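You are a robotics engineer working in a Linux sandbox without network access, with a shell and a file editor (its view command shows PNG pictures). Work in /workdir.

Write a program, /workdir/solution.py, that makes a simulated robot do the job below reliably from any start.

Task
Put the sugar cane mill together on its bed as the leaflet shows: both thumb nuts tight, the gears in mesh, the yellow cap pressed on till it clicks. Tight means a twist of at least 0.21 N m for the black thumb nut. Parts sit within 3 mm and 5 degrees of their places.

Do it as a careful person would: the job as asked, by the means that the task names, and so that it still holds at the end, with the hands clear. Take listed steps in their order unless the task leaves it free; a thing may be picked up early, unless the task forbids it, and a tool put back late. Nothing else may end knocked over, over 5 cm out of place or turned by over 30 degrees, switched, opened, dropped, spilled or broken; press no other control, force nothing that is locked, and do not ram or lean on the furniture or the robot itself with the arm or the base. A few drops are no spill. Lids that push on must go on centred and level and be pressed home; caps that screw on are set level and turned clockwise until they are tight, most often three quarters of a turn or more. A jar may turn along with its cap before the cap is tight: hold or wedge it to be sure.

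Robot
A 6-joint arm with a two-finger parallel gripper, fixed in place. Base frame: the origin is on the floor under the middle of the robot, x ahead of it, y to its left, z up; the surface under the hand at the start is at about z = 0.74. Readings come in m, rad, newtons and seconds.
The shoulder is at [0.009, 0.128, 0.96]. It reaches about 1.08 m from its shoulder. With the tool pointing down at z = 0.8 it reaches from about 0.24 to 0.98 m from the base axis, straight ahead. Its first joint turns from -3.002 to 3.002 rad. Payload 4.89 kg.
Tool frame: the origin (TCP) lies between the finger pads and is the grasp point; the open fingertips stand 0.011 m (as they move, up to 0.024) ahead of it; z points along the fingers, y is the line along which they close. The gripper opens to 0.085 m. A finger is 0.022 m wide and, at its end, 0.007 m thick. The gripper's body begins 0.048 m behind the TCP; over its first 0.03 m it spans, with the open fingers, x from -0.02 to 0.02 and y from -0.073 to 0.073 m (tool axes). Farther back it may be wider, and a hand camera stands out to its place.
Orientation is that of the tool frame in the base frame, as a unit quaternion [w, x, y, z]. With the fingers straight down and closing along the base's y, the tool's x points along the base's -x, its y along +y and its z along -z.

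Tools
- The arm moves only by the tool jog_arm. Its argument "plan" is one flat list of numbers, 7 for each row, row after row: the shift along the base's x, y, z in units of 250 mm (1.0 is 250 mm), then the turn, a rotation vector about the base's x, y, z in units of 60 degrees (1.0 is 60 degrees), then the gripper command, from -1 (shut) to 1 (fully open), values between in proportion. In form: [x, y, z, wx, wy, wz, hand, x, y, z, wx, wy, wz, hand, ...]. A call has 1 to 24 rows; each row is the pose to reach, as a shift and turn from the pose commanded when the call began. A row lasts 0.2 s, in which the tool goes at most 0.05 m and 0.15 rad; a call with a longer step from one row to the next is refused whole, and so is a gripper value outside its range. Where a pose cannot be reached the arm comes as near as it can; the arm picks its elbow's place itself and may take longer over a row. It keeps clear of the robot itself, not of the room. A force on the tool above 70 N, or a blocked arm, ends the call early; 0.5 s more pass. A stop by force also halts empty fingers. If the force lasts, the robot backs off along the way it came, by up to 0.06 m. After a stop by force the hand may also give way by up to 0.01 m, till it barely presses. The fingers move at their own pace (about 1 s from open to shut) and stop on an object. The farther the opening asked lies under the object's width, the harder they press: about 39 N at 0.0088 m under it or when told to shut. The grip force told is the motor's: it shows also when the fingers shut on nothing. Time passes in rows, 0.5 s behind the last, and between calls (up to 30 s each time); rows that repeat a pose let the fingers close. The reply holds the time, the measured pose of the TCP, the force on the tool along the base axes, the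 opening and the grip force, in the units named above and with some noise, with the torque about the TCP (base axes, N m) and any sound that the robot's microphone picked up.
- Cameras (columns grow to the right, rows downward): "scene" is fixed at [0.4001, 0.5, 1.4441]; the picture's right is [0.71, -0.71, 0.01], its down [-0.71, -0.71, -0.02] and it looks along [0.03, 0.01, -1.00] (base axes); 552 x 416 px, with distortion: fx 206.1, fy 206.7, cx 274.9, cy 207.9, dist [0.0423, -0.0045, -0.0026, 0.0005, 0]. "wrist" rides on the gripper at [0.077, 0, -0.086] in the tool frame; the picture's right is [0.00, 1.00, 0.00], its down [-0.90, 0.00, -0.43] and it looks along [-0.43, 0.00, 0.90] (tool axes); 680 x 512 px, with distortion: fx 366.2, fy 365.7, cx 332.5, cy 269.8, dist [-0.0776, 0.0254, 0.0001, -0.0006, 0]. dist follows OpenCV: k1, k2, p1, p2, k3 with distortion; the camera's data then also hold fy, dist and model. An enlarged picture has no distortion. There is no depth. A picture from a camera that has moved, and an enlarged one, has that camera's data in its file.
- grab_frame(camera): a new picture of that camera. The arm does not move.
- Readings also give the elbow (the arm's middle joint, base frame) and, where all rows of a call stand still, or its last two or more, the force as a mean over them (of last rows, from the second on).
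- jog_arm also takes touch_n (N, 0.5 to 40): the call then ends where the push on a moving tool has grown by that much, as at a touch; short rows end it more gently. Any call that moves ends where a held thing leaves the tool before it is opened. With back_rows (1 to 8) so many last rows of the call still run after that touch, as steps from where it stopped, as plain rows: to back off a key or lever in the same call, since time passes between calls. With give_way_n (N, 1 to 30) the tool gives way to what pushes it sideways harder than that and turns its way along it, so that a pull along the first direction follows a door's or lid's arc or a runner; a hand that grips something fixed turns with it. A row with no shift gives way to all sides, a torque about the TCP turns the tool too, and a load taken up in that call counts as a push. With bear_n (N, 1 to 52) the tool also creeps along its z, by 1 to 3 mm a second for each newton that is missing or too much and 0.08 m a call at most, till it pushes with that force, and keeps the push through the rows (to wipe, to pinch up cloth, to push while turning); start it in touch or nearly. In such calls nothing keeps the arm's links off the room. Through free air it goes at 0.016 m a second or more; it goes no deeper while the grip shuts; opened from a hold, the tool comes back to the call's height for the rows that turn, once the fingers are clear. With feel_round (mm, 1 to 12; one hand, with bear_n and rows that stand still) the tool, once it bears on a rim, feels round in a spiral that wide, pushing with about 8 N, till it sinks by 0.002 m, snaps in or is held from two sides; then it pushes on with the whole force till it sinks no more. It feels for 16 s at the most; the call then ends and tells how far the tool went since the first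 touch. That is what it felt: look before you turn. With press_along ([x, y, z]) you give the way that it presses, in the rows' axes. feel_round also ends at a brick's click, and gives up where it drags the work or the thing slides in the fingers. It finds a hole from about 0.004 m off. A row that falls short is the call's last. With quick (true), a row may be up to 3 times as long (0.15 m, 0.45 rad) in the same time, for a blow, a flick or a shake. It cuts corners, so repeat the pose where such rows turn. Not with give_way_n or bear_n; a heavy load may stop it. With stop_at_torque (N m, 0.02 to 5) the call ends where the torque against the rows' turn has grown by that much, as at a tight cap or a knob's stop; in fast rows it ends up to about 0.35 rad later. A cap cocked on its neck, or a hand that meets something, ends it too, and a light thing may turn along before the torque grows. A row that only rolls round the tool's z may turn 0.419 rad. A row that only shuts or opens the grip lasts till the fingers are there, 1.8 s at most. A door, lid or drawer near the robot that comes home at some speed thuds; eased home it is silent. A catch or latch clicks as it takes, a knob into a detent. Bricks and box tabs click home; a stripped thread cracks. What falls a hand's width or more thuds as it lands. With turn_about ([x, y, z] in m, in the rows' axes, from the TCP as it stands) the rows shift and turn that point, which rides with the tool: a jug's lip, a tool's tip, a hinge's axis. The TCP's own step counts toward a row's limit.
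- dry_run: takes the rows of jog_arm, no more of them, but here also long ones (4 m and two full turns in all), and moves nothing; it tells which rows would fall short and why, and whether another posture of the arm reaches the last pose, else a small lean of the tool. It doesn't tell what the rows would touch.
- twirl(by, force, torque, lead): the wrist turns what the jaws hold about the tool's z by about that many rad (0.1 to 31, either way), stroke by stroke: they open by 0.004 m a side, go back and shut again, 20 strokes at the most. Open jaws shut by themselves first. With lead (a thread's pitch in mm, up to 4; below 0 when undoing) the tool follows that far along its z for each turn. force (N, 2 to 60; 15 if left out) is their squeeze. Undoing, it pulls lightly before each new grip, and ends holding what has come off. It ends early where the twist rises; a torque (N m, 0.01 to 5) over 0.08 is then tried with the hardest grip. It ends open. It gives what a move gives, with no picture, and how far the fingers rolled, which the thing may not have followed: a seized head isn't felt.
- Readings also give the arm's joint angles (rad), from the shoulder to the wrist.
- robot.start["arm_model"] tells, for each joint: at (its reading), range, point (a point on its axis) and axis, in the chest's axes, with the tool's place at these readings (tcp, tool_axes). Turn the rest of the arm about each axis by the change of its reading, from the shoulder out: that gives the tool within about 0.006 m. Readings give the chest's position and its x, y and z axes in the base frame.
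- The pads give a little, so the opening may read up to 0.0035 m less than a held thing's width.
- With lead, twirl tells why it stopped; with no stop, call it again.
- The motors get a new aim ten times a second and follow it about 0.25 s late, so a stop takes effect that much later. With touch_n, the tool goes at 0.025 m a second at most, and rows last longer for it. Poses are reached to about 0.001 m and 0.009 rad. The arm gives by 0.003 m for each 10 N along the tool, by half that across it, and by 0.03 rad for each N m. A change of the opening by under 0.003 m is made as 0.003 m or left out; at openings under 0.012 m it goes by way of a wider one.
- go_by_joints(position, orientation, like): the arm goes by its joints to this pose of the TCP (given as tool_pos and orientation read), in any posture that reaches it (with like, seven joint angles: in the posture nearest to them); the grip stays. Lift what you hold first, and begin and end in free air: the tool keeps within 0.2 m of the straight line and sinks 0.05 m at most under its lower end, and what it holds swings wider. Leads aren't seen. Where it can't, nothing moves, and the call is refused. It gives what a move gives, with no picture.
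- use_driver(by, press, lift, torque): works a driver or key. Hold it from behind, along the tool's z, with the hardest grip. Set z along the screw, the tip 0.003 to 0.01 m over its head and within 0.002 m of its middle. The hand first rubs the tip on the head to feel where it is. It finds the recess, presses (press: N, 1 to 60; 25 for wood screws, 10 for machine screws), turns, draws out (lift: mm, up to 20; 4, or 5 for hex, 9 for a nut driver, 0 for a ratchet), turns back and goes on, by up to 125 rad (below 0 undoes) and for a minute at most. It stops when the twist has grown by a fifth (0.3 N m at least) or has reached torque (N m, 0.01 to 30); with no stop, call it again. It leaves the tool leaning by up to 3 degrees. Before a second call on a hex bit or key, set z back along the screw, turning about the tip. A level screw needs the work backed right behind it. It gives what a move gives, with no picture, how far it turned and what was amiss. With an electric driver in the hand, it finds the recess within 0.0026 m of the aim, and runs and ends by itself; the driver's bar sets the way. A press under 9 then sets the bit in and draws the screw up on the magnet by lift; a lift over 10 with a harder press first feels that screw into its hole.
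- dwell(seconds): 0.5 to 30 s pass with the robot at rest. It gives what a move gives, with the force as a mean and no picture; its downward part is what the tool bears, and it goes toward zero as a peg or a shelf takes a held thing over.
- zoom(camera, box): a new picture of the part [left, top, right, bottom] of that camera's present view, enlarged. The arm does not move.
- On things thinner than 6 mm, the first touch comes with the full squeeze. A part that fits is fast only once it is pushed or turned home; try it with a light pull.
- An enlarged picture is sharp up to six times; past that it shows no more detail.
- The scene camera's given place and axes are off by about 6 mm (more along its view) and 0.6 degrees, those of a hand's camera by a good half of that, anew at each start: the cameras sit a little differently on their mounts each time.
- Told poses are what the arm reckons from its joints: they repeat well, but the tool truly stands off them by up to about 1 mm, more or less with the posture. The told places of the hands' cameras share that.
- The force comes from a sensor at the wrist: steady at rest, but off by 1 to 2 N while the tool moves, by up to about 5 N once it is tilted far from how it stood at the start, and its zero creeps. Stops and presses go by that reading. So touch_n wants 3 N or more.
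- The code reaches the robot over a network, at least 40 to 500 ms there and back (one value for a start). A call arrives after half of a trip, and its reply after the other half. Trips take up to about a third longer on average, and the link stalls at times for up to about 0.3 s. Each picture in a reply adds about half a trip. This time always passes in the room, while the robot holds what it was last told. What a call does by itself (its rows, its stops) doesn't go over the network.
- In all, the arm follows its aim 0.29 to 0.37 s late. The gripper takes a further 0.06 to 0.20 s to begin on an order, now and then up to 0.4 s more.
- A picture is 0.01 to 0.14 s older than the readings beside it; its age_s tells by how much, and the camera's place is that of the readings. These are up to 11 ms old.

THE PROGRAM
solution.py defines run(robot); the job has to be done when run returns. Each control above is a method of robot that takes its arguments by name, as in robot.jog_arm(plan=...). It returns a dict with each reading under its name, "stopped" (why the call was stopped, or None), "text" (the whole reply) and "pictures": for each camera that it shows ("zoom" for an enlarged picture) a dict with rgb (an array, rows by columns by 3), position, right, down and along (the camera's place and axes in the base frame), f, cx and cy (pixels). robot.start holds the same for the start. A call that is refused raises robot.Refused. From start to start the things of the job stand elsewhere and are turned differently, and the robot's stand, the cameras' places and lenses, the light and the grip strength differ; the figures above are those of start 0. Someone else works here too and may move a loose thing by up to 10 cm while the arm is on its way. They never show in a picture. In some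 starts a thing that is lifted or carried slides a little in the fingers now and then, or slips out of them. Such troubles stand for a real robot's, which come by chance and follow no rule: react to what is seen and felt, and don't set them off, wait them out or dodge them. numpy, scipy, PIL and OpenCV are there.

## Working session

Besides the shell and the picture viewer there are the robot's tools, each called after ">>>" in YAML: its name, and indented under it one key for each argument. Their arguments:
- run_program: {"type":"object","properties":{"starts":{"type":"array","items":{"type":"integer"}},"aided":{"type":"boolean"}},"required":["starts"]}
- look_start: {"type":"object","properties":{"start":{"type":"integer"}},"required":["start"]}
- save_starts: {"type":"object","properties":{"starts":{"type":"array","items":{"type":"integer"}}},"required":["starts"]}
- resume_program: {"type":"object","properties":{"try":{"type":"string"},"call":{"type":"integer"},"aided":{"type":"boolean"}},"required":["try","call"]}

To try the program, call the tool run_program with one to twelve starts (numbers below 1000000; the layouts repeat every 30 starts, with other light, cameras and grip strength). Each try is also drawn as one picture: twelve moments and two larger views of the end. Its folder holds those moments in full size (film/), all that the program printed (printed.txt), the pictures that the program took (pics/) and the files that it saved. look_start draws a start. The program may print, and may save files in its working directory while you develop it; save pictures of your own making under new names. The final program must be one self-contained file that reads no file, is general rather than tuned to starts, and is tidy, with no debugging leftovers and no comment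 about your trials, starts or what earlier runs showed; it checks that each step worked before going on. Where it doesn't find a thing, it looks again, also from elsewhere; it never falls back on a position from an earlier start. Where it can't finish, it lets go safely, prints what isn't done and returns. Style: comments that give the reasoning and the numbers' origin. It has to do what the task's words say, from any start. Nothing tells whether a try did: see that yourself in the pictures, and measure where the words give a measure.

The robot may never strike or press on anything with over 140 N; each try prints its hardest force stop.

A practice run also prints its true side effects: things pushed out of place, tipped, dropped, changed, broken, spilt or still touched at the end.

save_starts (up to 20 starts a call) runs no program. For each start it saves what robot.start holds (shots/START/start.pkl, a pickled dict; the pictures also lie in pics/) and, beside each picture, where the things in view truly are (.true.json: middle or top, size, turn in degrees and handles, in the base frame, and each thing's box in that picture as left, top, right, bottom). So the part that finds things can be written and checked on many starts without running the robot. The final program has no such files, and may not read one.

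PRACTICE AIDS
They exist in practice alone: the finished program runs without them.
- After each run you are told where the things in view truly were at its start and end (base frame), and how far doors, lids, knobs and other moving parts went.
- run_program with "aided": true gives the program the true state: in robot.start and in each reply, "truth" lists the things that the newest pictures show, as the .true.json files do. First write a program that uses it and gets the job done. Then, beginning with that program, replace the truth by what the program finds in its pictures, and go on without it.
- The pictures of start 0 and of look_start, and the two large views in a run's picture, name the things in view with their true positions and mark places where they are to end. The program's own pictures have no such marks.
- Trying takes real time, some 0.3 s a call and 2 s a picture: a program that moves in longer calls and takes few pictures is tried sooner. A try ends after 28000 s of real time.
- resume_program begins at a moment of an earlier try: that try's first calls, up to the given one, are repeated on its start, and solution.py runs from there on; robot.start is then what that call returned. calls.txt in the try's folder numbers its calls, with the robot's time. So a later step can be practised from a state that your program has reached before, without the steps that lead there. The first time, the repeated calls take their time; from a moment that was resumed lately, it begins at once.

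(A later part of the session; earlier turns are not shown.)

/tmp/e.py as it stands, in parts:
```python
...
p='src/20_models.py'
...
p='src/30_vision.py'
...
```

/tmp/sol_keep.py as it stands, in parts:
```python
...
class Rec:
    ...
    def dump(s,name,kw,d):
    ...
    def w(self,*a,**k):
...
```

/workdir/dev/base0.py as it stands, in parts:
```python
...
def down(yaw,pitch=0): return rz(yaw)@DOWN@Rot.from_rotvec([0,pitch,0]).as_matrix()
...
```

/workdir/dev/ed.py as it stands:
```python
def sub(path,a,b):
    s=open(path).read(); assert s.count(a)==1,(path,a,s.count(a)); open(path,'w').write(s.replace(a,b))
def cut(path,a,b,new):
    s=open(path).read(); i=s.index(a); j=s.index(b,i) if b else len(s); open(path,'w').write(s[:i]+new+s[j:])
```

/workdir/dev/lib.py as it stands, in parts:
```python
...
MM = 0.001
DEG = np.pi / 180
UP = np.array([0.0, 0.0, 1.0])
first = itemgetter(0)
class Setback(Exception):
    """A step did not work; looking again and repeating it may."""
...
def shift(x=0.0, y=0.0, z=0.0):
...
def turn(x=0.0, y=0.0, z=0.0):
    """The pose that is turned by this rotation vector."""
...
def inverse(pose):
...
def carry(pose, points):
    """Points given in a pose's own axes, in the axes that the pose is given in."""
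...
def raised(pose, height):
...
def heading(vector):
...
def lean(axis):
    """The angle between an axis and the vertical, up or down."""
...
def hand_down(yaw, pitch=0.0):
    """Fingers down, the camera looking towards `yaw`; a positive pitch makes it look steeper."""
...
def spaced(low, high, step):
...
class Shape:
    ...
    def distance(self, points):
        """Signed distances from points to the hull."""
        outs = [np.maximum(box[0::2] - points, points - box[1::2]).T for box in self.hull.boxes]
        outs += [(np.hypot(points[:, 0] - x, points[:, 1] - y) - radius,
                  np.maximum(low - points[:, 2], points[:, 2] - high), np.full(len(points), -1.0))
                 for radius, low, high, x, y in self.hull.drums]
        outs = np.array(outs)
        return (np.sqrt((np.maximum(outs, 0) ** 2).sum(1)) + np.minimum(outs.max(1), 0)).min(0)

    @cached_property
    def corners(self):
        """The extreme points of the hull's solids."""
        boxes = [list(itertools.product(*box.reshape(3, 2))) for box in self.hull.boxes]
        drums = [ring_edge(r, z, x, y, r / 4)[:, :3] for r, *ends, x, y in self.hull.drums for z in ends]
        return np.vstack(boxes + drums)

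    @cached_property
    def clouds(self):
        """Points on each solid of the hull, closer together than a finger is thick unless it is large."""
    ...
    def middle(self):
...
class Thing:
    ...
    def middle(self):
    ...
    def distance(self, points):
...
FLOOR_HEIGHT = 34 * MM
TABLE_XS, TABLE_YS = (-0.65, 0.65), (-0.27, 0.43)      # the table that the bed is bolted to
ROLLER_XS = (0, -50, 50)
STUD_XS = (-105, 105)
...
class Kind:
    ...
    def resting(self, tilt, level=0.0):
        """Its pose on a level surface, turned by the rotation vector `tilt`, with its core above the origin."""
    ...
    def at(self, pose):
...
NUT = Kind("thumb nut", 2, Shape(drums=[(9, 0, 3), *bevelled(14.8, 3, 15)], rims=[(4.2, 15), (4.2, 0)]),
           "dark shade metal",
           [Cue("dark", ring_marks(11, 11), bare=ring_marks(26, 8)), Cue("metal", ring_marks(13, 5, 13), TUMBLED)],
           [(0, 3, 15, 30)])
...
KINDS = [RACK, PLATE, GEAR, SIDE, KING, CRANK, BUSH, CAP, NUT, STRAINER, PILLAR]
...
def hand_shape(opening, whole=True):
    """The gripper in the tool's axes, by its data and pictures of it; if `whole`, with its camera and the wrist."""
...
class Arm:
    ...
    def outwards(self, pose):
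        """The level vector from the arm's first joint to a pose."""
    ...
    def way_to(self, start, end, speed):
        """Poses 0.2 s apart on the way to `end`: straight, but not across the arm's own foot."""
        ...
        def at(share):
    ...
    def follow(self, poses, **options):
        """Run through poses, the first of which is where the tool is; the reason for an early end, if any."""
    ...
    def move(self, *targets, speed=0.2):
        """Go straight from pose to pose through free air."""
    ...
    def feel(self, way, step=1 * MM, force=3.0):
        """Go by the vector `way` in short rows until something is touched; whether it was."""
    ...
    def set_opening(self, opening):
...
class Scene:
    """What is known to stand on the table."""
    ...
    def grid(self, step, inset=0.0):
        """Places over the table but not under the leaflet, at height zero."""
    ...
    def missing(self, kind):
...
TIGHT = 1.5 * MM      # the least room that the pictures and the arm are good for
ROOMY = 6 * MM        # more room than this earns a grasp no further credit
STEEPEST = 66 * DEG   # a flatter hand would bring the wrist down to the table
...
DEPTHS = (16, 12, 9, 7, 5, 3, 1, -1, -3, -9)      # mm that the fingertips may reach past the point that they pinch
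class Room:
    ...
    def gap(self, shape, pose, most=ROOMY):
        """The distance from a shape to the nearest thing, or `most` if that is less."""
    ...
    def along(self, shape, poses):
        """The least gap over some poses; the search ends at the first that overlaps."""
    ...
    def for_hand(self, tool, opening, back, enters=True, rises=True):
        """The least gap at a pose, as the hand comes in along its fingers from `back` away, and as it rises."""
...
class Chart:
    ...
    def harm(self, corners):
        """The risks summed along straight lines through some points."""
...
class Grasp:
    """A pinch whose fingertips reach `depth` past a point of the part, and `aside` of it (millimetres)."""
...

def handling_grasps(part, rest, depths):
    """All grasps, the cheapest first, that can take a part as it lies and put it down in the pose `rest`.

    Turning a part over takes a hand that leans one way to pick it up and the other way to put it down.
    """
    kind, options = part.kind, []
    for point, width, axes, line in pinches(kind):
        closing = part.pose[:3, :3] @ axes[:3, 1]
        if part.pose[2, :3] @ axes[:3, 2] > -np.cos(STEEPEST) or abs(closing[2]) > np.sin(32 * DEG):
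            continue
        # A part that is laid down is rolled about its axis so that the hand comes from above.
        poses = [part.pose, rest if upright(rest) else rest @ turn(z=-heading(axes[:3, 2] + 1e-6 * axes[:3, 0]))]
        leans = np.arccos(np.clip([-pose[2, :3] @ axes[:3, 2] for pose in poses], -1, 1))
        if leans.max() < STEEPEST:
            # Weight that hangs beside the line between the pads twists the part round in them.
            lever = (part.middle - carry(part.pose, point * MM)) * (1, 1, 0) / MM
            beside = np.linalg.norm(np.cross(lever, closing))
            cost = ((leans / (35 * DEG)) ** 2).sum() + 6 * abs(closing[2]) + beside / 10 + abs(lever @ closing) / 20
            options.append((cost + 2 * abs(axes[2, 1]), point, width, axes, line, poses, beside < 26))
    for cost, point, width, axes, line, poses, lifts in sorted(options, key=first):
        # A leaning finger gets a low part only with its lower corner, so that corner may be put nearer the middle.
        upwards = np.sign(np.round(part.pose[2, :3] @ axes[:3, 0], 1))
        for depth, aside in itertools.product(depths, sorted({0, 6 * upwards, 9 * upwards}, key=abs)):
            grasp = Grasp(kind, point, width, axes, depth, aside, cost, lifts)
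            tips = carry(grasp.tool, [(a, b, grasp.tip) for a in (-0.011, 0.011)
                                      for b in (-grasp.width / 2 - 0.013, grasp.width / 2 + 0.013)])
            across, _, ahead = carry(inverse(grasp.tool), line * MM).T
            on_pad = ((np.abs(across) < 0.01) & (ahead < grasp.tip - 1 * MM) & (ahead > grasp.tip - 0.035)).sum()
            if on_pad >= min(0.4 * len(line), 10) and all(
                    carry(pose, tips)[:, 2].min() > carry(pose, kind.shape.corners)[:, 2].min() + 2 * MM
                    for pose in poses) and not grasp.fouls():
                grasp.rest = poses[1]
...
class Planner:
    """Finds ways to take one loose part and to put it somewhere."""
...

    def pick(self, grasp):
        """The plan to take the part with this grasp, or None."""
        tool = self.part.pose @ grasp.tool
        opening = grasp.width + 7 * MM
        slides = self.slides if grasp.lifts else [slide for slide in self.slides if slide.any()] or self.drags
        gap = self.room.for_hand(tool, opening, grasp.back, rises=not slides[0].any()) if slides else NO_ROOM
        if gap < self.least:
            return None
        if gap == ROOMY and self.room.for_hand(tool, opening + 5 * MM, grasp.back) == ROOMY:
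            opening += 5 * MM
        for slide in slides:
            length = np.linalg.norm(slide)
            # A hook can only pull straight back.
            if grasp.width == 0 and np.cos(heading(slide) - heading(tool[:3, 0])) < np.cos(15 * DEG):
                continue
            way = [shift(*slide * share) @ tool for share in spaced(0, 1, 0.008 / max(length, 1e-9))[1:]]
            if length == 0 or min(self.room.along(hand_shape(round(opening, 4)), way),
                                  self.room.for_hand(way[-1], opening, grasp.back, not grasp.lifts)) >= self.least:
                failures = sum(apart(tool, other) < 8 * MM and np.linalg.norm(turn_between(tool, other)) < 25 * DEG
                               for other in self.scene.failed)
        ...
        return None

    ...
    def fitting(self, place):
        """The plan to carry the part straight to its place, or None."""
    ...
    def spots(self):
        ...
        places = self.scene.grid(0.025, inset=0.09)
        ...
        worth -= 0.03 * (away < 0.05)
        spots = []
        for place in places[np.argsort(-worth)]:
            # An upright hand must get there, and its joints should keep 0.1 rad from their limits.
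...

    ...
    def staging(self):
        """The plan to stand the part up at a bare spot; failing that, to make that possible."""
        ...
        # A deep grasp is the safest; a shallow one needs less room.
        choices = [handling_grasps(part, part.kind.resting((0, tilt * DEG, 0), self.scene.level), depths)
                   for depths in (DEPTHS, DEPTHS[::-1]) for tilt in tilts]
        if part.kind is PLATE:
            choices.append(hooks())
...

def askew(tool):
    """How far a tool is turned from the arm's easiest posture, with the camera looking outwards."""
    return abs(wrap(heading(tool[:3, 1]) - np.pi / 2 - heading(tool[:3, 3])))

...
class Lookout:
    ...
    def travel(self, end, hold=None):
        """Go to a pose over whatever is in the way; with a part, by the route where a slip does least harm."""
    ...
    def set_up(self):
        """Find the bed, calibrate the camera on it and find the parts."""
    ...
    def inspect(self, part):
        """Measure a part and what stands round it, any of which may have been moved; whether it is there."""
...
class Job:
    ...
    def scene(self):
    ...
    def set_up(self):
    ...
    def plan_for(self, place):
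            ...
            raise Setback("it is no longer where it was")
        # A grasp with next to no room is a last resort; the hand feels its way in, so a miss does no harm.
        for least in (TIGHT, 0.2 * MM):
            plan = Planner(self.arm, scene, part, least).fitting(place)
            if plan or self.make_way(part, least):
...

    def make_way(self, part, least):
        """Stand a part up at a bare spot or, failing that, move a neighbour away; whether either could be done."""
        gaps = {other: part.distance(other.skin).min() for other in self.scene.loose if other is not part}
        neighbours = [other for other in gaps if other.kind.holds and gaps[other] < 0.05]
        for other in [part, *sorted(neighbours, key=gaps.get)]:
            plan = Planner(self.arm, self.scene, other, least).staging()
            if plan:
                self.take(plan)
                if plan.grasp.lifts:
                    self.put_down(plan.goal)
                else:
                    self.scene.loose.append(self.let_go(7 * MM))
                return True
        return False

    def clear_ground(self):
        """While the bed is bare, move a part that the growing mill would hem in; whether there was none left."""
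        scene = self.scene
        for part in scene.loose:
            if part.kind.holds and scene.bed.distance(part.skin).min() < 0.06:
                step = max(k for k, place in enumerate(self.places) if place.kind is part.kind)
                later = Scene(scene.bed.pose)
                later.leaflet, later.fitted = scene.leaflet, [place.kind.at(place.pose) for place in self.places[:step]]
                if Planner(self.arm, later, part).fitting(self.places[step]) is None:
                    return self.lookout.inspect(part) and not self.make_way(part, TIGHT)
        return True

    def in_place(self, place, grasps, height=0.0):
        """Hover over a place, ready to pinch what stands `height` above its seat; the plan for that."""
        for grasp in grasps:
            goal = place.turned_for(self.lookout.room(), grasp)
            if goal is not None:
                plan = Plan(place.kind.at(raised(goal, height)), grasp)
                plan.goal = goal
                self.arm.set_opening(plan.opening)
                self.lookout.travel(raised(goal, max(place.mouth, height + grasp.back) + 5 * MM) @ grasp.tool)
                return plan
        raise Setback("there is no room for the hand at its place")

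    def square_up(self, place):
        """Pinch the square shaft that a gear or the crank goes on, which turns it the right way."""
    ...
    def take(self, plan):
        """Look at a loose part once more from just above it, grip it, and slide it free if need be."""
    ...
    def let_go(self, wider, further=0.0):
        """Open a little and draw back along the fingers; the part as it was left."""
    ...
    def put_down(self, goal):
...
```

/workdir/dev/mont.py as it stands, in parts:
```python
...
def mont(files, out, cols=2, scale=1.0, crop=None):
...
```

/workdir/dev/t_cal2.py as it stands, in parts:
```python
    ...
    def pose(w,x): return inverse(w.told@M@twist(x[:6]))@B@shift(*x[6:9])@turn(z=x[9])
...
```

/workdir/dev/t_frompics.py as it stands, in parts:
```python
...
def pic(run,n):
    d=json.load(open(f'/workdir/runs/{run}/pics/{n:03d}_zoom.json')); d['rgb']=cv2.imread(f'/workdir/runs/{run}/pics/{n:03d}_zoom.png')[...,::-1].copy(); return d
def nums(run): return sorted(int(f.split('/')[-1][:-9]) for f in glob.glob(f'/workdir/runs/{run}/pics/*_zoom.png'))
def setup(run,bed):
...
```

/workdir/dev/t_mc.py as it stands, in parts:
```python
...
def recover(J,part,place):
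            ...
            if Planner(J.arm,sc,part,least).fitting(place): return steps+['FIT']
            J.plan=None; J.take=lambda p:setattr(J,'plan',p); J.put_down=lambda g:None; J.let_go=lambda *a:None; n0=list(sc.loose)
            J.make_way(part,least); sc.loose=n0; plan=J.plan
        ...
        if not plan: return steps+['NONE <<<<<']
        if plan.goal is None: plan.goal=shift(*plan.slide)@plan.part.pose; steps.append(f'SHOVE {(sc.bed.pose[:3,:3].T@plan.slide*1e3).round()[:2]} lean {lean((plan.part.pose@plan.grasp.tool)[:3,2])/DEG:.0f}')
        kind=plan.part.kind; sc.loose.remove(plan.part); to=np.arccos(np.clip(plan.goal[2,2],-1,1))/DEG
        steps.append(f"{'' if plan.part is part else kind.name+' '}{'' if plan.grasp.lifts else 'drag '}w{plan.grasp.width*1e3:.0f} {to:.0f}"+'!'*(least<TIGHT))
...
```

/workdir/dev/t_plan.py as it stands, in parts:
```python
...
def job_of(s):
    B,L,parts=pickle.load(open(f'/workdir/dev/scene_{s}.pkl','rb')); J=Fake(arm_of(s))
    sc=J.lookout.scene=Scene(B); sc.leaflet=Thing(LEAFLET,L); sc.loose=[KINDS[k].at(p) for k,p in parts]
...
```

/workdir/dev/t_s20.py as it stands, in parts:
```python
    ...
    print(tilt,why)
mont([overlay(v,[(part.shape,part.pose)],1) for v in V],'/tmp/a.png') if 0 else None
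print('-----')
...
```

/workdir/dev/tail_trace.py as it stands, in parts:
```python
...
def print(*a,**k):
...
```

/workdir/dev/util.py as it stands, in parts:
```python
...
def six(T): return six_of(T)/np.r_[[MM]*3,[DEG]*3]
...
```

>>> run_program:
  starts: [20,24,25,26]

```text
start 20: the program ran to its end; ended at 1402 s after 485 calls; force stops 0; side effects: none; picture: runs/026_start20/film.png
truly, at the start (base frame, m): brass bush middle [0.775, -0.341, 0.75], turned -47.0 degrees; pale side roller middle [0.317, -0.435, 0.794], turned -102.0 degrees; red gear middle [-0.143, -0.811, 0.751], turned -145.0 degrees; brass bush middle [0.35, -0.336, 0.75], turned 156.0 degrees; dark king roller middle [0.664, -0.215, 0.806], turned -147.0 degrees; red gear middle [0.186, -0.944, 0.751], turned -101.0 degrees; brass bush middle [0.206, -0.44, 0.75], turned 88.0 degrees; pale side roller middle [0.454, -0.259, 0.794], turned 105.0 degrees; red gear middle [0.072, -0.66, 0.751], turned 63.0 degrees; juice strainer middle [0.351, -0.761, 0.75], turned -44.0 degrees; spacer pillar middle [0.696, -0.41, 0.775], turned -151.0 degrees; spacer pillar middle [0.535, -0.627, 0.775], turned 77.0 degrees; green top plate middle [0.039, -0.872, 0.745], turned 64.0 degrees; mill crank middle [0.235, -0.535, 0.769], turned 7.0 degrees; black thumb nut middle [0.152, -0.585, 0.747], turned 113.0 degrees; black thumb nut middle [0.196, -0.758, 0.747], turned 103.0 degrees
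truly, at the end (base frame, m): pale side roller middle [0.368, -0.58, 0.82], turned 150.0 degrees; red gear middle [0.298, -0.65, 0.865], turned -120.0 degrees; dark king roller middle [0.333, -0.615, 0.832], turned -135.0 degrees; red gear middle [0.368, -0.58, 0.865], turned -30.0 degrees; pale side roller middle [0.298, -0.65, 0.82], turned -30.0 degrees; red gear middle [0.333, -0.615, 0.865], turned 45.0 degrees; juice strainer middle [0.296, -0.578, 0.772], turned -45.0 degrees; green top plate middle [0.333, -0.615, 0.849], turned 45.0 degrees; mill crank middle [0.295, -0.653, 0.905], turned -135.0 degrees; black thumb nut middle [0.407, -0.541, 0.861], turned 102.0 degrees; black thumb nut middle [0.258, -0.689, 0.861], turned 92.0 degrees; yellow crank cap middle [0.333, -0.615, 0.897], turned 157.0 degrees; mill leaflet middle [0.515, -0.845, 0.873], turned -136.0 degrees; roller rack middle [0.58, -0.41, 0.749], turned -135.0 degrees
strainer: fitted
bush: a move ended early: stopped in row 7: the held thing left the tool; the commanded pose is now the measured one
bush: fitted
bush: fitted
bush: fitted
king roller: fitted
side roller: fitted
side roller: fitted
pillar: fitted
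pillar: fitted
top plate: fitted
thumb nut: fitted
thumb nut: fitted
gear: fitted
gear: fitted
gear: a move ended early: stopped in row 11: the held thing left the tool; the commanded pose is now the measured one
gear: fitted
crank: fitted
cap: fitted
The mill is together: nuts tight, cap clicked on.

start 24: the program ran to its end; ended at 1123 s after 337 calls; force stops 0; side effects: none; picture: runs/026_start24/film.png
truly, at the start (base frame, m): brass bush middle [0.522, 0.621, 0.75], turned -66.0 degrees; pale side roller middle [0.638, 0.775, 0.794], turned 130.0 degrees; red gear middle [0.78, 0.123, 0.751], turned -84.0 degrees; brass bush middle [0.799, 0.439, 0.75], turned -19.0 degrees; dark king roller middle [0.582, 0.504, 0.806], turned 129.0 degrees; red gear middle [0.688, 0.095, 0.751], turned -35.0 degrees; brass bush middle [0.552, 0.337, 0.75], turned 89.0 degrees; pale side roller middle [0.609, 0.588, 0.794], turned 46.0 degrees; red gear middle [0.583, -0.097, 0.751], turned -39.0 degrees; juice strainer middle [0.688, 0.552, 0.75], turned 170.0 degrees; spacer pillar middle [0.534, 0.681, 0.775], turned 115.0 degrees; spacer pillar middle [0.552, 0.425, 0.775], turned -4.0 degrees; green top plate middle [0.894, 0.016, 0.745], turned -110.0 degrees; mill crank middle [0.544, 0.122, 0.769], turned -93.0 degrees; black thumb nut middle [0.502, 0.017, 0.747], turned -35.0 degrees; black thumb nut middle [0.622, 0.328, 0.747], turned 100.0 degrees
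truly, at the end (base frame, m): pale side roller middle [0.721, 0.3, 0.82], turned 105.0 degrees; red gear middle [0.78, 0.123, 0.751], turned -84.0 degrees; dark king roller middle [0.72, 0.35, 0.832], turned 89.0 degrees; red gear middle [0.688, 0.095, 0.751], turned -35.0 degrees; pale side roller middle [0.72, 0.4, 0.82], turned 105.0 degrees; red gear middle [0.583, -0.097, 0.751], turned -39.0 degrees; juice strainer middle [0.669, 0.35, 0.772], turned 170.0 degrees; spacer pillar middle [0.72, 0.245, 0.809], turned 101.0 degrees; spacer pillar middle [0.72, 0.455, 0.809], turned -18.0 degrees; green top plate middle [0.72, 0.35, 0.849], turned -90.0 degrees; mill crank middle [0.544, 0.122, 0.769], turned -93.0 degrees; black thumb nut middle [0.72, 0.455, 0.861], turned -29.0 degrees; black thumb nut middle [0.622, 0.328, 0.747], turned 100.0 degrees; yellow crank cap middle [0.581, 0.23, 0.748], turned 159.0 degrees; mill leaflet middle [0.943, 0.467, 0.873], turned -92.0 degrees; roller rack middle [0.75, 0.67, 0.749], turned -90.0 degrees
strainer: fitted
bush: fitted
bush: fitted
bush: fitted
king roller: fitted
side roller: fitted
side roller: fitted
pillar: fitted
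pillar: fitted
top plate: fitted
thumb nut: fitted
thumb nut: there is no room to take it
thumb nut: there is no room to take it
thumb nut: there is no room to take it
thumb nut: there is no room to take it
thumb nut: there is no room to take it
thumb nut: there is no room to take it
thumb nut: there is no room to take it
thumb nut: there is no room to take it
thumb nut: there is no room to take it
thumb nut: there is no room to take it
Giving up. thumb nut: no success in 10 goes
Not fitted: thumb nut, gear, gear, gear, crank, cap

start 25: the program ran to its end; ended at 1540 s after 474 calls; force stops 0; side effects: none; picture: runs/026_start25/film.png
truly, at the start (base frame, m): brass bush middle [0.685, 0.312, 0.75], turned -54.0 degrees; pale side roller middle [0.97, 0.458, 0.763], turned 88.0 degrees; red gear middle [0.691, -0.227, 0.751], turned 81.0 degrees; brass bush middle [0.914, 0.231, 0.75], turned -98.0 degrees; dark king roller middle [0.771, 0.265, 0.806], turned 121.0 degrees; red gear middle [0.654, -0.118, 0.751], turned -24.0 degrees; brass bush middle [0.622, 0.391, 0.75], turned -131.0 degrees; pale side roller middle [0.948, 0.379, 0.794], turned 105.0 degrees; red gear middle [0.978, -0.198, 0.751], turned -171.0 degrees; juice strainer middle [0.625, 0.471, 0.75], turned -107.0 degrees; spacer pillar middle [0.731, 0.38, 0.775], turned 110.0 degrees; spacer pillar middle [0.675, 0.402, 0.775], turned 48.0 degrees; green top plate middle [0.824, -0.234, 0.745], turned -92.0 degrees; mill crank middle [0.661, 0.048, 0.769], turned -36.0 degrees; black thumb nut middle [0.651, -0.352, 0.747], turned 101.0 degrees; black thumb nut middle [0.82, -0.395, 0.747], turned 33.0 degrees
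truly, at the end (base frame, m): pale side roller middle [0.82, 0.05, 0.82], turned -165.0 degrees; red gear middle [0.821, 0.15, 0.865], turned 105.0 degrees; dark king roller middle [0.82, 0.099, 0.832], turned 90.0 degrees; red gear middle [0.82, 0.1, 0.865], turned 0.0 degrees; pale side roller middle [0.82, 0.15, 0.82], turned -165.0 degrees; red gear middle [0.82, 0.05, 0.865], turned -165.0 degrees; juice strainer middle [0.768, 0.1, 0.772], turned -122.0 degrees; spacer pillar middle [0.82, 0.205, 0.809], turned 109.0 degrees; spacer pillar middle [0.821, -0.005, 0.809], turned -13.0 degrees; green top plate middle [0.82, 0.1, 0.849], turned 90.0 degrees; mill crank middle [0.82, 0.045, 0.905], turned -90.0 degrees; black thumb nut middle [0.82, 0.205, 0.861], turned 120.0 degrees; black thumb nut middle [0.82, -0.005, 0.861], turned 37.0 degrees; yellow crank cap middle [0.82, 0.099, 0.897], turned 9.0 degrees; mill leaflet middle [1.104, 0.212, 0.873], turned -93.0 degrees; roller rack middle [0.85, 0.42, 0.749], turned -90.0 degrees
strainer: fitted
bush: fitted
bush: fitted
bush: fitted
king roller: fitted
side roller: fitted
side roller: fitted
pillar: fitted
pillar: fitted
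top plate: fitted
thumb nut: fitted
thumb nut: fitted
gear: fitted
gear: fitted
gear: fitted
crank: fitted
cap: fitted
The mill is together: nuts tight, cap clicked on.

start 26: the program ran to its end; ended at 1663 s after 521 calls; force stops 0; side effects: none; picture: runs/026_start26/film.png
truly, at the start (base frame, m): brass bush middle [0.093, 0.757, 0.75], turned -162.0 degrees; pale side roller middle [0.158, 0.821, 0.763], turned 146.0 degrees; red gear middle [0.764, 0.403, 0.751], turned -164.0 degrees; brass bush middle [0.288, 0.701, 0.75], turned 116.0 degrees; dark king roller middle [0.467, 0.764, 0.806], turned -40.0 degrees; red gear middle [0.624, 0.313, 0.751], turned 157.0 degrees; brass bush middle [0.279, 0.578, 0.75], turned 83.0 degrees; pale side roller middle [0.368, 0.574, 0.794], turned 145.0 degrees; red gear middle [0.707, 0.219, 0.751], turned -72.0 degrees; juice strainer middle [0.315, 0.915, 0.75], turned -30.0 degrees; spacer pillar middle [0.315, 0.619, 0.775], turned -88.0 degrees; spacer pillar middle [0.084, 0.841, 0.751], turned 123.0 degrees; green top plate middle [0.623, 0.605, 0.745], turned -37.0 degrees; mill crank middle [0.442, 0.393, 0.769], turned -36.0 degrees; black thumb nut middle [0.529, 0.323, 0.747], turned -72.0 degrees; black thumb nut middle [0.419, 0.528, 0.747], turned -176.0 degrees
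truly, at the end (base frame, m): pale side roller middle [0.509, 0.581, 0.82], turned -30.0 degrees; red gear middle [0.439, 0.651, 0.865], turned -120.0 degrees; dark king roller middle [0.473, 0.616, 0.832], turned -45.0 degrees; red gear middle [0.474, 0.616, 0.865], turned -135.0 degrees; pale side roller middle [0.439, 0.65, 0.82], turned -30.0 degrees; red gear middle [0.51, 0.581, 0.865], turned -30.0 degrees; juice strainer middle [0.437, 0.578, 0.772], turned -15.0 degrees; spacer pillar middle [0.399, 0.689, 0.809], turned -73.0 degrees; spacer pillar middle [0.548, 0.541, 0.809], turned 44.0 degrees; green top plate middle [0.474, 0.616, 0.849], turned 135.0 degrees; mill crank middle [0.512, 0.578, 0.905], turned -45.0 degrees; black thumb nut middle [0.399, 0.69, 0.861], turned -53.0 degrees; black thumb nut middle [0.548, 0.541, 0.861], turned -38.0 degrees; yellow crank cap middle [0.473, 0.616, 0.897], turned 147.0 degrees; mill leaflet middle [0.594, 0.894, 0.873], turned -53.0 degrees; roller rack middle [0.268, 0.863, 0.749], turned -45.0 degrees
strainer: fitted
bush: fitted
bush: fitted
bush: fitted
king roller: fitted
side roller: fitted
side roller: fitted
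pillar: fitted
pillar: fitted
top plate: fitted
thumb nut: fitted
thumb nut: fitted
gear: fitted
gear: fitted
gear: fitted
crank: fitted
cap: fitted
The mill is together: nuts tight, cap clicked on.
```

```bash
cd /workdir && ls runs/026_start24/pics | tail -4 && cd dev && python - <<'E'
from t_frompics import *
run='026_start24'; N=nums(run); print(N)
mont([cv2.imread(f'/workdir/runs/{run}/pics/{n:03d}_zoom.png') for n in (N[1],N[2],N[-2],N[-1])],'/tmp/a.png',2,1)
for s,xy,yaw in [(24,(.72,.35),-90),(25,(.82,.1),-90),(26,(.474,.616),-45)]:
    M,sc=setup(f'026_start{s}',shift(*xy,.774)@turn(z=yaw*DEG)); print(s,six(M),six(sc.bed.pose),len(sc.loose),[k.name for k in KINDS if sc.missing(k)])
    pickle.dump((sc.bed.pose,sc.leaflet.pose,[(KINDS.index(p.kind),p.pose) for p in sc.loose]),open(f'scene_{s}.pkl','wb'))
    print([carry(inverse(sc.bed.pose),p.middle)*1e3 for p in sc.loose if p.kind is NUT])
E
```

```text
386_zoom.json
386_zoom.png
387_zoom.json
387_zoom.png
[3, 6, 9, 11, 17, 20, 23, 24, 27, 29, 32, 34, 37, 39, 42, 44, 48, 50, 53, 55, 58, 60, 61, 66, 74, 84, 85, 88, 89, 92, 98, 106, 109, 110, 113, 119, 127, 129, 130, 134, 141, 149, 151, 152, 155, 162, 170, 172, 173, 174, 178, 183, 191, 193, 194, 195, 199, 205, 212, 214, 215, 217, 220, 227, 235, 236, 237, 241, 247, 255, 257, 258, 261, 267, 277, 279, 280, 283, 290, 300, 302, 303, 306, 312, 324, 326, 327, 330, 337, 349, 351, 352, 355, 356, 358, 359, 363, 364, 367, 368, 370, 371, 374, 375, 377, 378, 381, 382, 386, 387]
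24 [ 2.43  2.14  0.06 -0.09  0.37  0.4 ] [719.55 350.34 774.21  -0.    -0.   -90.01] 18 []
[array([ 332.88, -217.88,  -26.43]), array([ 21.83, -97.47, -26.51])]
25 [-1.35 -3.9   2.62 -0.35 -0.32  0.52] [819.17 100.08 773.54  -0.    -0.   -90.17] 18 []
[array([495.62,   0.24, -26.5 ]), array([ 452.83, -168.82,  -26.4 ])]
26 [-0.32 -3.5   1.67  0.29 -0.13  0.25] [474.74 616.19 775.53   0.     0.   -44.85] 17 ['pillar']
[array([ 246.87, -168.02,  -26.79]), array([ 22.76, -99.9 , -26.64])]
```

View /tmp/a.png

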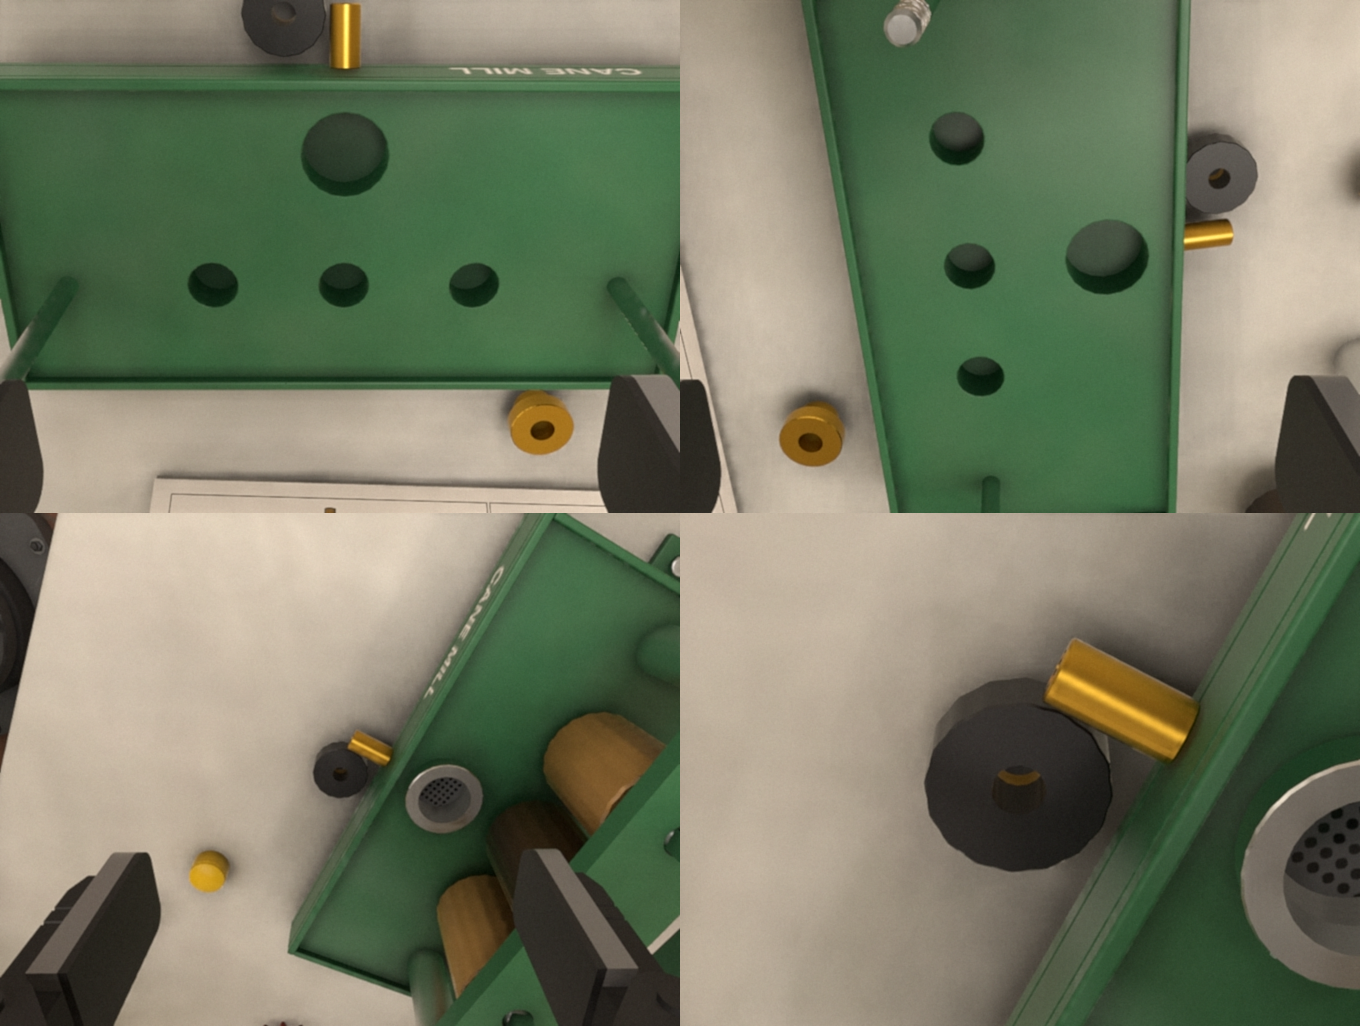

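>>> save_starts:
  starts: [24,25,26]

```text
shots/24: start.pkl, pics/000_scene.true.json, pics/000_wrist.true.json
shots/25: start.pkl, pics/000_scene.true.json, pics/000_wrist.true.json
shots/26: start.pkl, pics/000_scene.true.json, pics/000_wrist.true.json
```

```bash
cd /workdir/dev && python - <<'E'
from ed import *
p='../src/70_plan.py'
cut(p,'''def handling_grasps(part, rest, depths):''','''    kind, options''','''def handling_grasps(part, rest, depths, edgewise=False):
    """All grasps, the cheapest first, that can take a part as it lies and put it down in the pose `rest`.

    Turning a part over takes a hand that leans one way to pick it up and the other way to put it down.
    Edgewise grasps have the part's middle only 3 mm in from the pads' edge, and so fit into a corner.
    """
''')
cut(p,'''    for cost, point, width, axes, line, poses, lifts in sorted(options, key=first):''','''            grasp = Grasp(kind, point, width, axes, depth, aside, cost, lifts)''','''    for (cost, point, width, axes, line, poses, lifts), edge in itertools.product(
            sorted(options, key=first), (8, -8) if edgewise else (0,)):
        # A leaning finger gets a low part only with its lower corner, so that corner may be put nearer the middle.
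        upwards = np.sign(np.round(part.pose[2, :3] @ axes[:3, 0], 1))
        for depth, aside in itertools.product(depths, [edge] if edge else sorted({0, 6 * upwards, 9 * upwards}, key=abs)):
''')
sub(p,'''        choices = [handling_grasps(part, part.kind.resting((0, tilt * DEG, 0), self.scene.level), depths)
                   for depths in (DEPTHS, DEPTHS[::-1]) for tilt in tilts]
''','''        choices = [handling_grasps(part, part.kind.resting((0, tilt * DEG, 0), self.scene.level), depths, edgewise)
                   for edgewise in (False, True) for depths in (DEPTHS, DEPTHS[::-1]) for tilt in tilts]
''')
E
cat ../src/*.py > lib.py
cat > t_corner.py <<'E'
"""upright parts all round the bed, 2 mm from it: can they be taken with the bed bare?"""
from t_mc import *
def trial(s,kind,x,y,yaw,built):
    J=job_of(s); J.set_up(); sc=J.scene; k=max(i for i,p in enumerate(J.places) if p.kind is kind); place=J.places[k]
    sc.loose=[]; sc.fitted=[p.kind.at(p.pose) for p in J.places[:k]]*built
    part=kind.at(sc.bed.pose@shift(x*MM,y*MM,-FLOOR_HEIGHT)@turn(z=yaw)); sc.loose.append(part)
    g=min(sc.bed.distance(part.skin).min(),part.distance(sc.bed.skin).min())
    if g<0: return None
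    t=time.time()
    for least in (TIGHT,.2*MM):
        P=Planner(J.arm,sc,part,least)
        if P.fitting(place): return 'fit'+'!'*(least<TIGHT)
        pl=P.staging()
        if pl:
            tool=part.pose@pl.grasp.tool; off=carry(inverse(pl.grasp.tool),kind.shape.middle)[0]*1e3
            return f"w{pl.grasp.width*1e3:.0f} lean {lean(tool[:3,2])/DEG:.0f} off {off:.0f} room {(pl.worth+pl.grasp.cost+np.linalg.norm(pl.slide)/.1):.1f} slide {np.linalg.norm(pl.slide)*1e3:.0f}"+'!'*(least<TIGHT)+f' {time.time()-t:.0f}s'
    return f'NONE <<<< {time.time()-t:.0f}s'
if __name__=='__main__':
    rng=np.random.RandomState(int(sys.argv[1]))
    for name in sys.argv[3:]:
        kind=[k for k in KINDS if k.name.startswith(name)][0]; r=kind.shape.corners[:,0].max()*1e3; g=float(sys.argv[2])
        for x,y in [(5+r+g,-80-r-g),(-5-r-g,-80-r-g),(5+r/2,-80-r-g),(0,-80-r-g),(0,-101-r-g),(60,-80-r-g),(-130-r-g,-13-r-g),(130+r+g,13+r+g),(-130-r-g,13+r+g),(0,45+r+g),(-100,45+r+g)]:
            s=rng.choice([20,21,24,25,26,0,4,7,13]); print(kind.name,s,round(x),round(y),trial(s,kind,x,y,rng.uniform(0,6),0),flush=True)
E
export OMP_NUM_THREADS=1; (python t_plan.py 24 26 > /tmp/o0 2>&1; python t_corner.py 1 1.5 thumb bush cap pillar > /tmp/o1 2>&1 & python t_corner.py 2 1.5 strainer gear side king > /tmp/o2 2>&1; wait); grep -hv ': fitted' /tmp/o0; grep -hv ' fit$\|None' /tmp/o1 /tmp/o2
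```

```text
== start 24
    stage thumb nut worth 2.1 lean 10->10 w 30 slide 0 [88, 59, 42, 42, 43]
    stage side roller worth 5.3 lean 20->20 w 46 slide 0 [105, 129, 153, 165, 177, 189, 201, 226, 95, 101, 96]
   total 55 routing 35
== start 26
    stage thumb nut worth 4.4 lean 10->10 w 30 slide 0 [88, 44, 42, 81, 45, 43]
    stage strainer worth 5.8 lean 10->10 w 38 slide 0 [62, 61, 73, 41]
    fit side roller worth 5.7 lean 0->0 w 8 slide 25 [149, 181, 227, 218, 170]
    stage side roller worth 2.6 lean 40->50 w 46 slide 0 [51, 70]
   none pillar
   total 43 routing 28
thumb nut 0 21 -96 w30 lean 10 off -8 room 1.8 slide 0 7s
thumb nut 13 -21 -96 w30 lean 10 off 8 room 1.8 slide 0 9s
thumb nut 26 -146 -29 w30 lean 0 off -0 room 1.2 slide 0! 14s
thumb nut 24 146 29 w30 lean 10 off -8 room 1.6 slide 0 9s
thumb nut 24 -146 29 w30 lean 10 off -8 room 1.6 slide 0 9s
thumb nut 7 -100 61 w30 lean 30 off 0 room 4.8 slide 0 3s
bush 4 20 -95 NONE <<<< 32s
bush 7 -20 -95 w28 lean 0 off 8 room 0.6 slide 0! 26s
bush 26 -100 60 w28 lean 10 off 8 room 3.2 slide 0 13s
cap 25 17 -92 NONE <<<< 16s
cap 20 -17 -92 NONE <<<< 18s
cap 7 60 -92 w22 lean 60 off -6 room 2.3 slide 0 5s
cap 0 -142 -25 NONE <<<< 19s
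cap 4 142 25 NONE <<<< 19s
cap 24 -142 25 NONE <<<< 21s
cap 7 0 57 w22 lean 10 off -7 room 6.0 slide 0 6s
cap 25 -100 57 w22 lean 10 off -8 room 3.7 slide 0 7s
strainer 13 25 -100 w38 lean 0 off -8 room 3.9 slide 0 12s
strainer 13 -25 -100 w38 lean 40 off 1 room 2.2 slide 0 9s
```

```bash
cd /workdir/dev && python - <<'E'
from ed import *
p='../src/70_plan.py'
cut(p,'''    @cached_property
    def drags(self):''','''    def pick(self, grasp):''','''    def clear_ways(self, angle, gap):
        """The level shifts, by centimetres up to 16, that take the part along `angle` with this gap all round."""
        ways = spaced(0.01, 0.16, 0.01)[:, None] * (np.cos(angle), np.sin(angle), 0)
        return list(itertools.takewhile(
            lambda way: self.room.gap(self.part.shape, shift(*way) @ self.part.pose) >= gap, ways))

    @cached_property
    def drags(self):
        """Level shifts, the best first, that bring a part in from beyond the reach of an upright hand."""
        out, found = self.arm.outwards(shift(*self.part.middle)), []
        for angle in heading(-out) + np.arange(-5, 6) * 12 * DEG if np.linalg.norm(out) > 0.85 else ():
            clear = self.clear_ways(angle, ROOMY)
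            if len(clear) > 3:
                found.append((np.linalg.norm(out + clear[-2]), clear[-2]))
        return [drag for _, drag in sorted(found, key=first)]

''')
cut(p,'''    @cached_property
    def spots(self):''','''        spots = []
''','''    def handiness(self, places):
        """How good places are for the part to lie at: roomy, far from the table's edges and near to where it is."""
        # The taller a thing is, the more room a leaning hand needs beside it. The mill counts as fully built.
        mill = carry(self.scene.bed.pose, [(x * MM, 0, 0.16) for x in ROLLER_XS + STUD_XS])
        points = np.vstack([self.room.points[::7], mill])
        free = (cdist(places[:, :2], points[:, :2]) - 0.6 * (points[:, 2] - self.scene.level)).min(1)
        x, y, _ = carry(inverse(self.scene.bed.pose), places).T
        inland = np.minimum(TABLE_XS[1] - np.abs(x), y - TABLE_YS[0])
        away = np.linalg.norm(places[:, :2] - self.part.middle[:2], axis=1)
        return np.minimum(free - self.part.shape.size, 0.045) + 0.2 * np.minimum(inland, 0.25) - 0.06 * away

    @cached_property
    def spots(self):
        """Bare places on the table within easy reach, the handiest first."""
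        places = self.scene.grid(0.025, inset=0.09)
        reach = np.linalg.norm(places[:, :2] - self.arm.foot[:2], axis=1)
        places = places[(reach > 0.5) & (reach < 0.82)]
        # Where the part lies now, it could not be taken as was wanted.
        worth = self.handiness(places) - 0.03 * (np.linalg.norm((places - self.part.middle)[:, :2], axis=1) < 0.05)
''')
sub(p,'''

def askew(tool):''','''
    def drawing_out(self):
        """For a small part: a pose of the shut hand on its top and a shift from there to a handier place, or None."""
        part, skin, room = self.part, self.part.skin, self.room
        angles = heading(self.scene.bed.pose[:3, 0]) + np.arange(8) * np.pi / 4
        least = min(room.gap(part.shape, part.pose), 1 * MM) - 0.6 * MM
        # Some 4 cm leave room for a finger behind it; one that rolls goes only half as far as the hand.
        slides = [way for angle in angles for way in self.clear_ways(angle, least)[1:6:2]]
        if part.shape.size > 0.035 or not slides:
            return None
        slides = [slides[k] for k in np.argsort(-self.handiness(part.middle + slides))]
        top = skin[skin[:, 2] > skin[:, 2].max() - 1 * MM].mean(0)
        for tilt, towards, yaw in itertools.product((0, 20 * DEG, 40 * DEG), angles, angles):
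            # The lowest face, edge or corner of the fingers goes 4 mm beside the middle of the top.
            axes = turn(z=towards) @ turn(y=tilt) @ hand_down(yaw - towards)
            corners = carry(axes, hand_shape(0).corners)
            lowest = corners[corners[:, 2] < corners[:, 2].min() + 0.1 * MM].mean(0)
            tool = shift(*top - lowest + carry(turn(z=towards), (4 * MM, 0, 0))) @ axes
            for slide in slides if room.for_hand(tool, 0, 0) >= self.least else ():
                if all(room.for_hand(shift(*slide * k / 6) @ tool, 0, 0) >= self.least for k in range(6, 0, -1)):
                    return tool, slide
        return None


def askew(tool):''')
p='../src/90_job.py'
sub(p,'''        # A grasp with next to no room is a last resort; the hand feels its way in, so a miss does no harm.
        for least in (TIGHT, 0.2 * MM):
''','''        for least in (TIGHT, SCANT):
''')
sub('../src/70_plan.py','''ROOMY = 6''','''SCANT = 0.2 * MM      # room to make do with as a last resort: the hand feels its way in, so a miss does no harm
ROOMY = 6''')
cut(p,'''    def make_way(self, part, least):''','''    def in_place(''','''    def make_way(self, part, least):
        """Stand a part up at a bare spot, or else move a neighbour away, or else draw it out; whether any was done."""
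        gaps = {other: part.distance(other.skin).min() for other in self.scene.loose if other is not part}
        neighbours = [other for other in gaps if other.kind.holds and gaps[other] < 0.05]
        for other in [part, *sorted(neighbours, key=gaps.get)]:
            plan = Planner(self.arm, self.scene, other, least).staging()
            if plan:
                self.take(plan)
                if plan.grasp.lifts:
                    self.put_down(plan.goal)
                else:
                    self.scene.loose.append(self.let_go(7 * MM))
                return True
        way = Planner(self.arm, self.scene, part, least).drawing_out()
        if way:
            self.draw_out(part, *way)
        return way is not None

    def draw_out(self, part, tool, slide):
        """Press on a part with the shut fingertips, which grip it better than the table does, and slide it along."""
        arm = self.arm
        arm.set_opening(0)
        self.lookout.travel(raised(tool, 0.01))
        if not arm.feel(-UP * 0.02):
            raise Setback(f"the {part.kind.name} is no longer where it was")
        way = arm.way_to(arm.pose, shift(*slide) @ arm.pose, 0.02)
        arm.follow(way[:1] * 4 + way, bear_n=6, press_along=[0, 0, -1])
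        arm.move(raised(arm.pose, 0.03), speed=0.05)
        part.pose = shift(*slide) @ part.pose

    def clear_ground(self):
        """While the bed is bare, move a part that the growing mill would hem in; whether there was none left."""
        scene = self.scene
        for part in scene.loose[:]:
            if part.kind.holds and scene.bed.distance(part.skin).min() < 0.06:
                step = max(k for k, place in enumerate(self.places) if place.kind is part.kind)
                later = Scene(scene.bed.pose)
                later.leaflet, later.fitted = scene.leaflet, [place.kind.at(place.pose) for place in self.places[:step]]
                if Planner(self.arm, later, part).fitting(self.places[step]) is None and (
                        not self.lookout.inspect(part) or self.make_way(part, TIGHT) or self.make_way(part, SCANT)):
                    return False
        return True

''')
sub('t_mc.py',"        if plan.goal is None: plan.goal=shift(*plan.slide)@plan.part.pose; steps.append(f'SHOVE {(sc.bed.pose[:3,:3].T@plan.slide*1e3).round()[:2]} lean {lean((plan.part.pose@plan.grasp.tool)[:3,2])/DEG:.0f}')\n","        if isinstance(plan,tuple): part.pose=shift(*plan[1])@part.pose; steps.append(f'DRAW {(sc.bed.pose[:3,:3].T@plan[1]*1e3).round()[:2]} lean {lean(plan[0][:3,2])/DEG:.0f}'+'!'*(least<TIGHT)); continue\n")
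sub('t_mc.py',"J.put_down=lambda g:None;","J.put_down=lambda g:None; J.draw_out=lambda p,t,s:setattr(J,'plan',(t,s));")
sub('t_corner.py',"        pl=P.staging()\n","        pl=P.staging()\n        w=None if pl else P.drawing_out()\n        if w: return f'DRAW {(sc.bed.pose[:3,:3].T@w[1]*1e3).round()[:2]} lean {lean(w[0][:3,2])/DEG:.0f}'+'!'*(least<TIGHT)+f' {time.time()-t:.0f}s'\n")
E
cat ../src/*.py > lib.py
export OMP_NUM_THREADS=1; (python t_corner.py 1 1.5 thumb bush cap > /tmp/o0 2>&1; python t_mcone.py 101_124 105_158  105_83  > /tmp/o1 2>&1 & python t_mcone.py 106_175 103_7 103_17 103_56 103_91 103_189  >/tmp/o2 2>&1; wait); grep -hv ' fit$\|None' /tmp/o0; cat /tmp/o1 /tmp/o2
```

```text
thumb nut 0 21 -96 w30 lean 10 off -8 room 1.8 slide 0 7s
thumb nut 13 -21 -96 w30 lean 10 off 8 room 1.8 slide 0 10s
thumb nut 26 -146 -29 DRAW [-60.  -0.] lean 0 11s
thumb nut 24 146 29 w30 lean 10 off -8 room 1.6 slide 0 10s
thumb nut 24 -146 29 w30 lean 10 off -8 room 1.6 slide 0 9s
thumb nut 7 -100 61 w30 lean 30 off 0 room 4.8 slide 0 3s
bush 4 20 -95 DRAW [  0. -60.] lean 0 11s
bush 7 -20 -95 DRAW [  0. -60.] lean 0 13s
bush 26 -100 60 w28 lean 10 off 8 room 3.2 slide 0 11s
cap 25 17 -92 DRAW [  0. -60.] lean 0 9s
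cap 20 -17 -92 DRAW [ -0. -60.] lean 0 9s
cap 7 60 -92 w22 lean 60 off -6 room 2.3 slide 0 5s
cap 0 -142 -25 DRAW [-60.   0.] lean 0 10s
cap 4 142 25 DRAW [42. 42.] lean 0 9s
cap 24 -142 25 DRAW [-42.  42.] lean 0 7s
cap 7 0 57 w22 lean 10 off -7 room 6.0 slide 0 4s
cap 25 -100 57 w22 lean 10 off -8 room 3.7 slide 0 6s
101_124 gear [-28.65  60.29 -23.  ] reach 0.7913008803047731 foot [ 0.04 -0.73] leaflet [ -6.14 196.22   0.16]
    ['w24 0', 'FIT'] ends [array([311.03,  42.78])] 30
105_158 bush [-105.88   57.71  -21.72] reach 0.7995220054803556 foot [ 0.04 -0.73] leaflet [ -6.14 196.22   0.16]
    ['side roller w46 0', 'DRAW [ 0. 60.] lean 0', 'w28 0', 'FIT'] ends [array([-168.87, -175.01]), array([311.07,  -6.71])] 61
105_83 thumb nut [87.56 21.66 14.75] reach 0.7502982398466075 foot [ 0.04 -0.73] leaflet [ 59.3  198.06   2.33]
    ['NONE <<<<<'] ends [array([87.56, 21.66])] 2
106_175 bush [-80.28  67.89 -21.72] reach 0.8420093664971976 foot [ 0.2  -0.73] leaflet [ 23.75 209.12  -3.38]
    ['side roller w46 0', 'DRAW [ 0. 60.] lean 0', 'w28 0', 'FIT'] ends [array([-165.36,  -68.34]), array([-377.16,   99.59]), array([311.07, -80.99])] 75
103_7 thumb nut [-19.86 -99.81 -19.25] reach 0.6310948389130165 foot [ 0.04 -0.73] leaflet [ -6.14 196.22   0.16]
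    ['crank w16 0', 'DRAW [ -0. -60.] lean 0', 'w30 0', 'FIT'] ends [array([286.18,  42.82])] 51
103_17 bush [-147.6   -38.52  -21.72] reach 0.5899577503142864 foot [-0.16 -0.63] leaflet [-105.31  167.99   -0.46]
    ['DRAW [-60.  -0.] lean 0', 'w28 0', 'FIT'] ends [array([-435.59,  -80.99])] 27
103_56 thumb nut [-21.05 -98.7  -21.83] reach 0.6612702236438289 foot [-0.05 -0.76] leaflet [ 34.85 208.89  -2.11]
    ['DRAW [ -0. -60.] lean 0', 'w30 0', 'FIT'] ends [array([  67.58, -157.08]), array([286.22, -31.49])] 24
103_91 bush [ 23.87 -92.85 -24.  ] reach 0.596493500710182 foot [-0.24 -0.63] leaflet [ 31.86 197.85  -0.84]
    ['crank w16 0', 'DRAW [ -0. -60.] lean 0', 'w18 90', 'w28 0', 'FIT'] ends [array([-210.43, -184.97]), array([-507.06,  119.26]), array([-385.74,  -56.23])] 107
103_189 thumb nut [ 19.73  63.74 -21.83] reach 0.695680518263418 foot [-0.06 -0.63] leaflet [ 41.63 180.31   2.26]
    ['gear w56 0', 'DRAW [42. 42.] lean 0', 'w30 0', 'FIT'] ends [array([286.18,  -6.71])] 64
```

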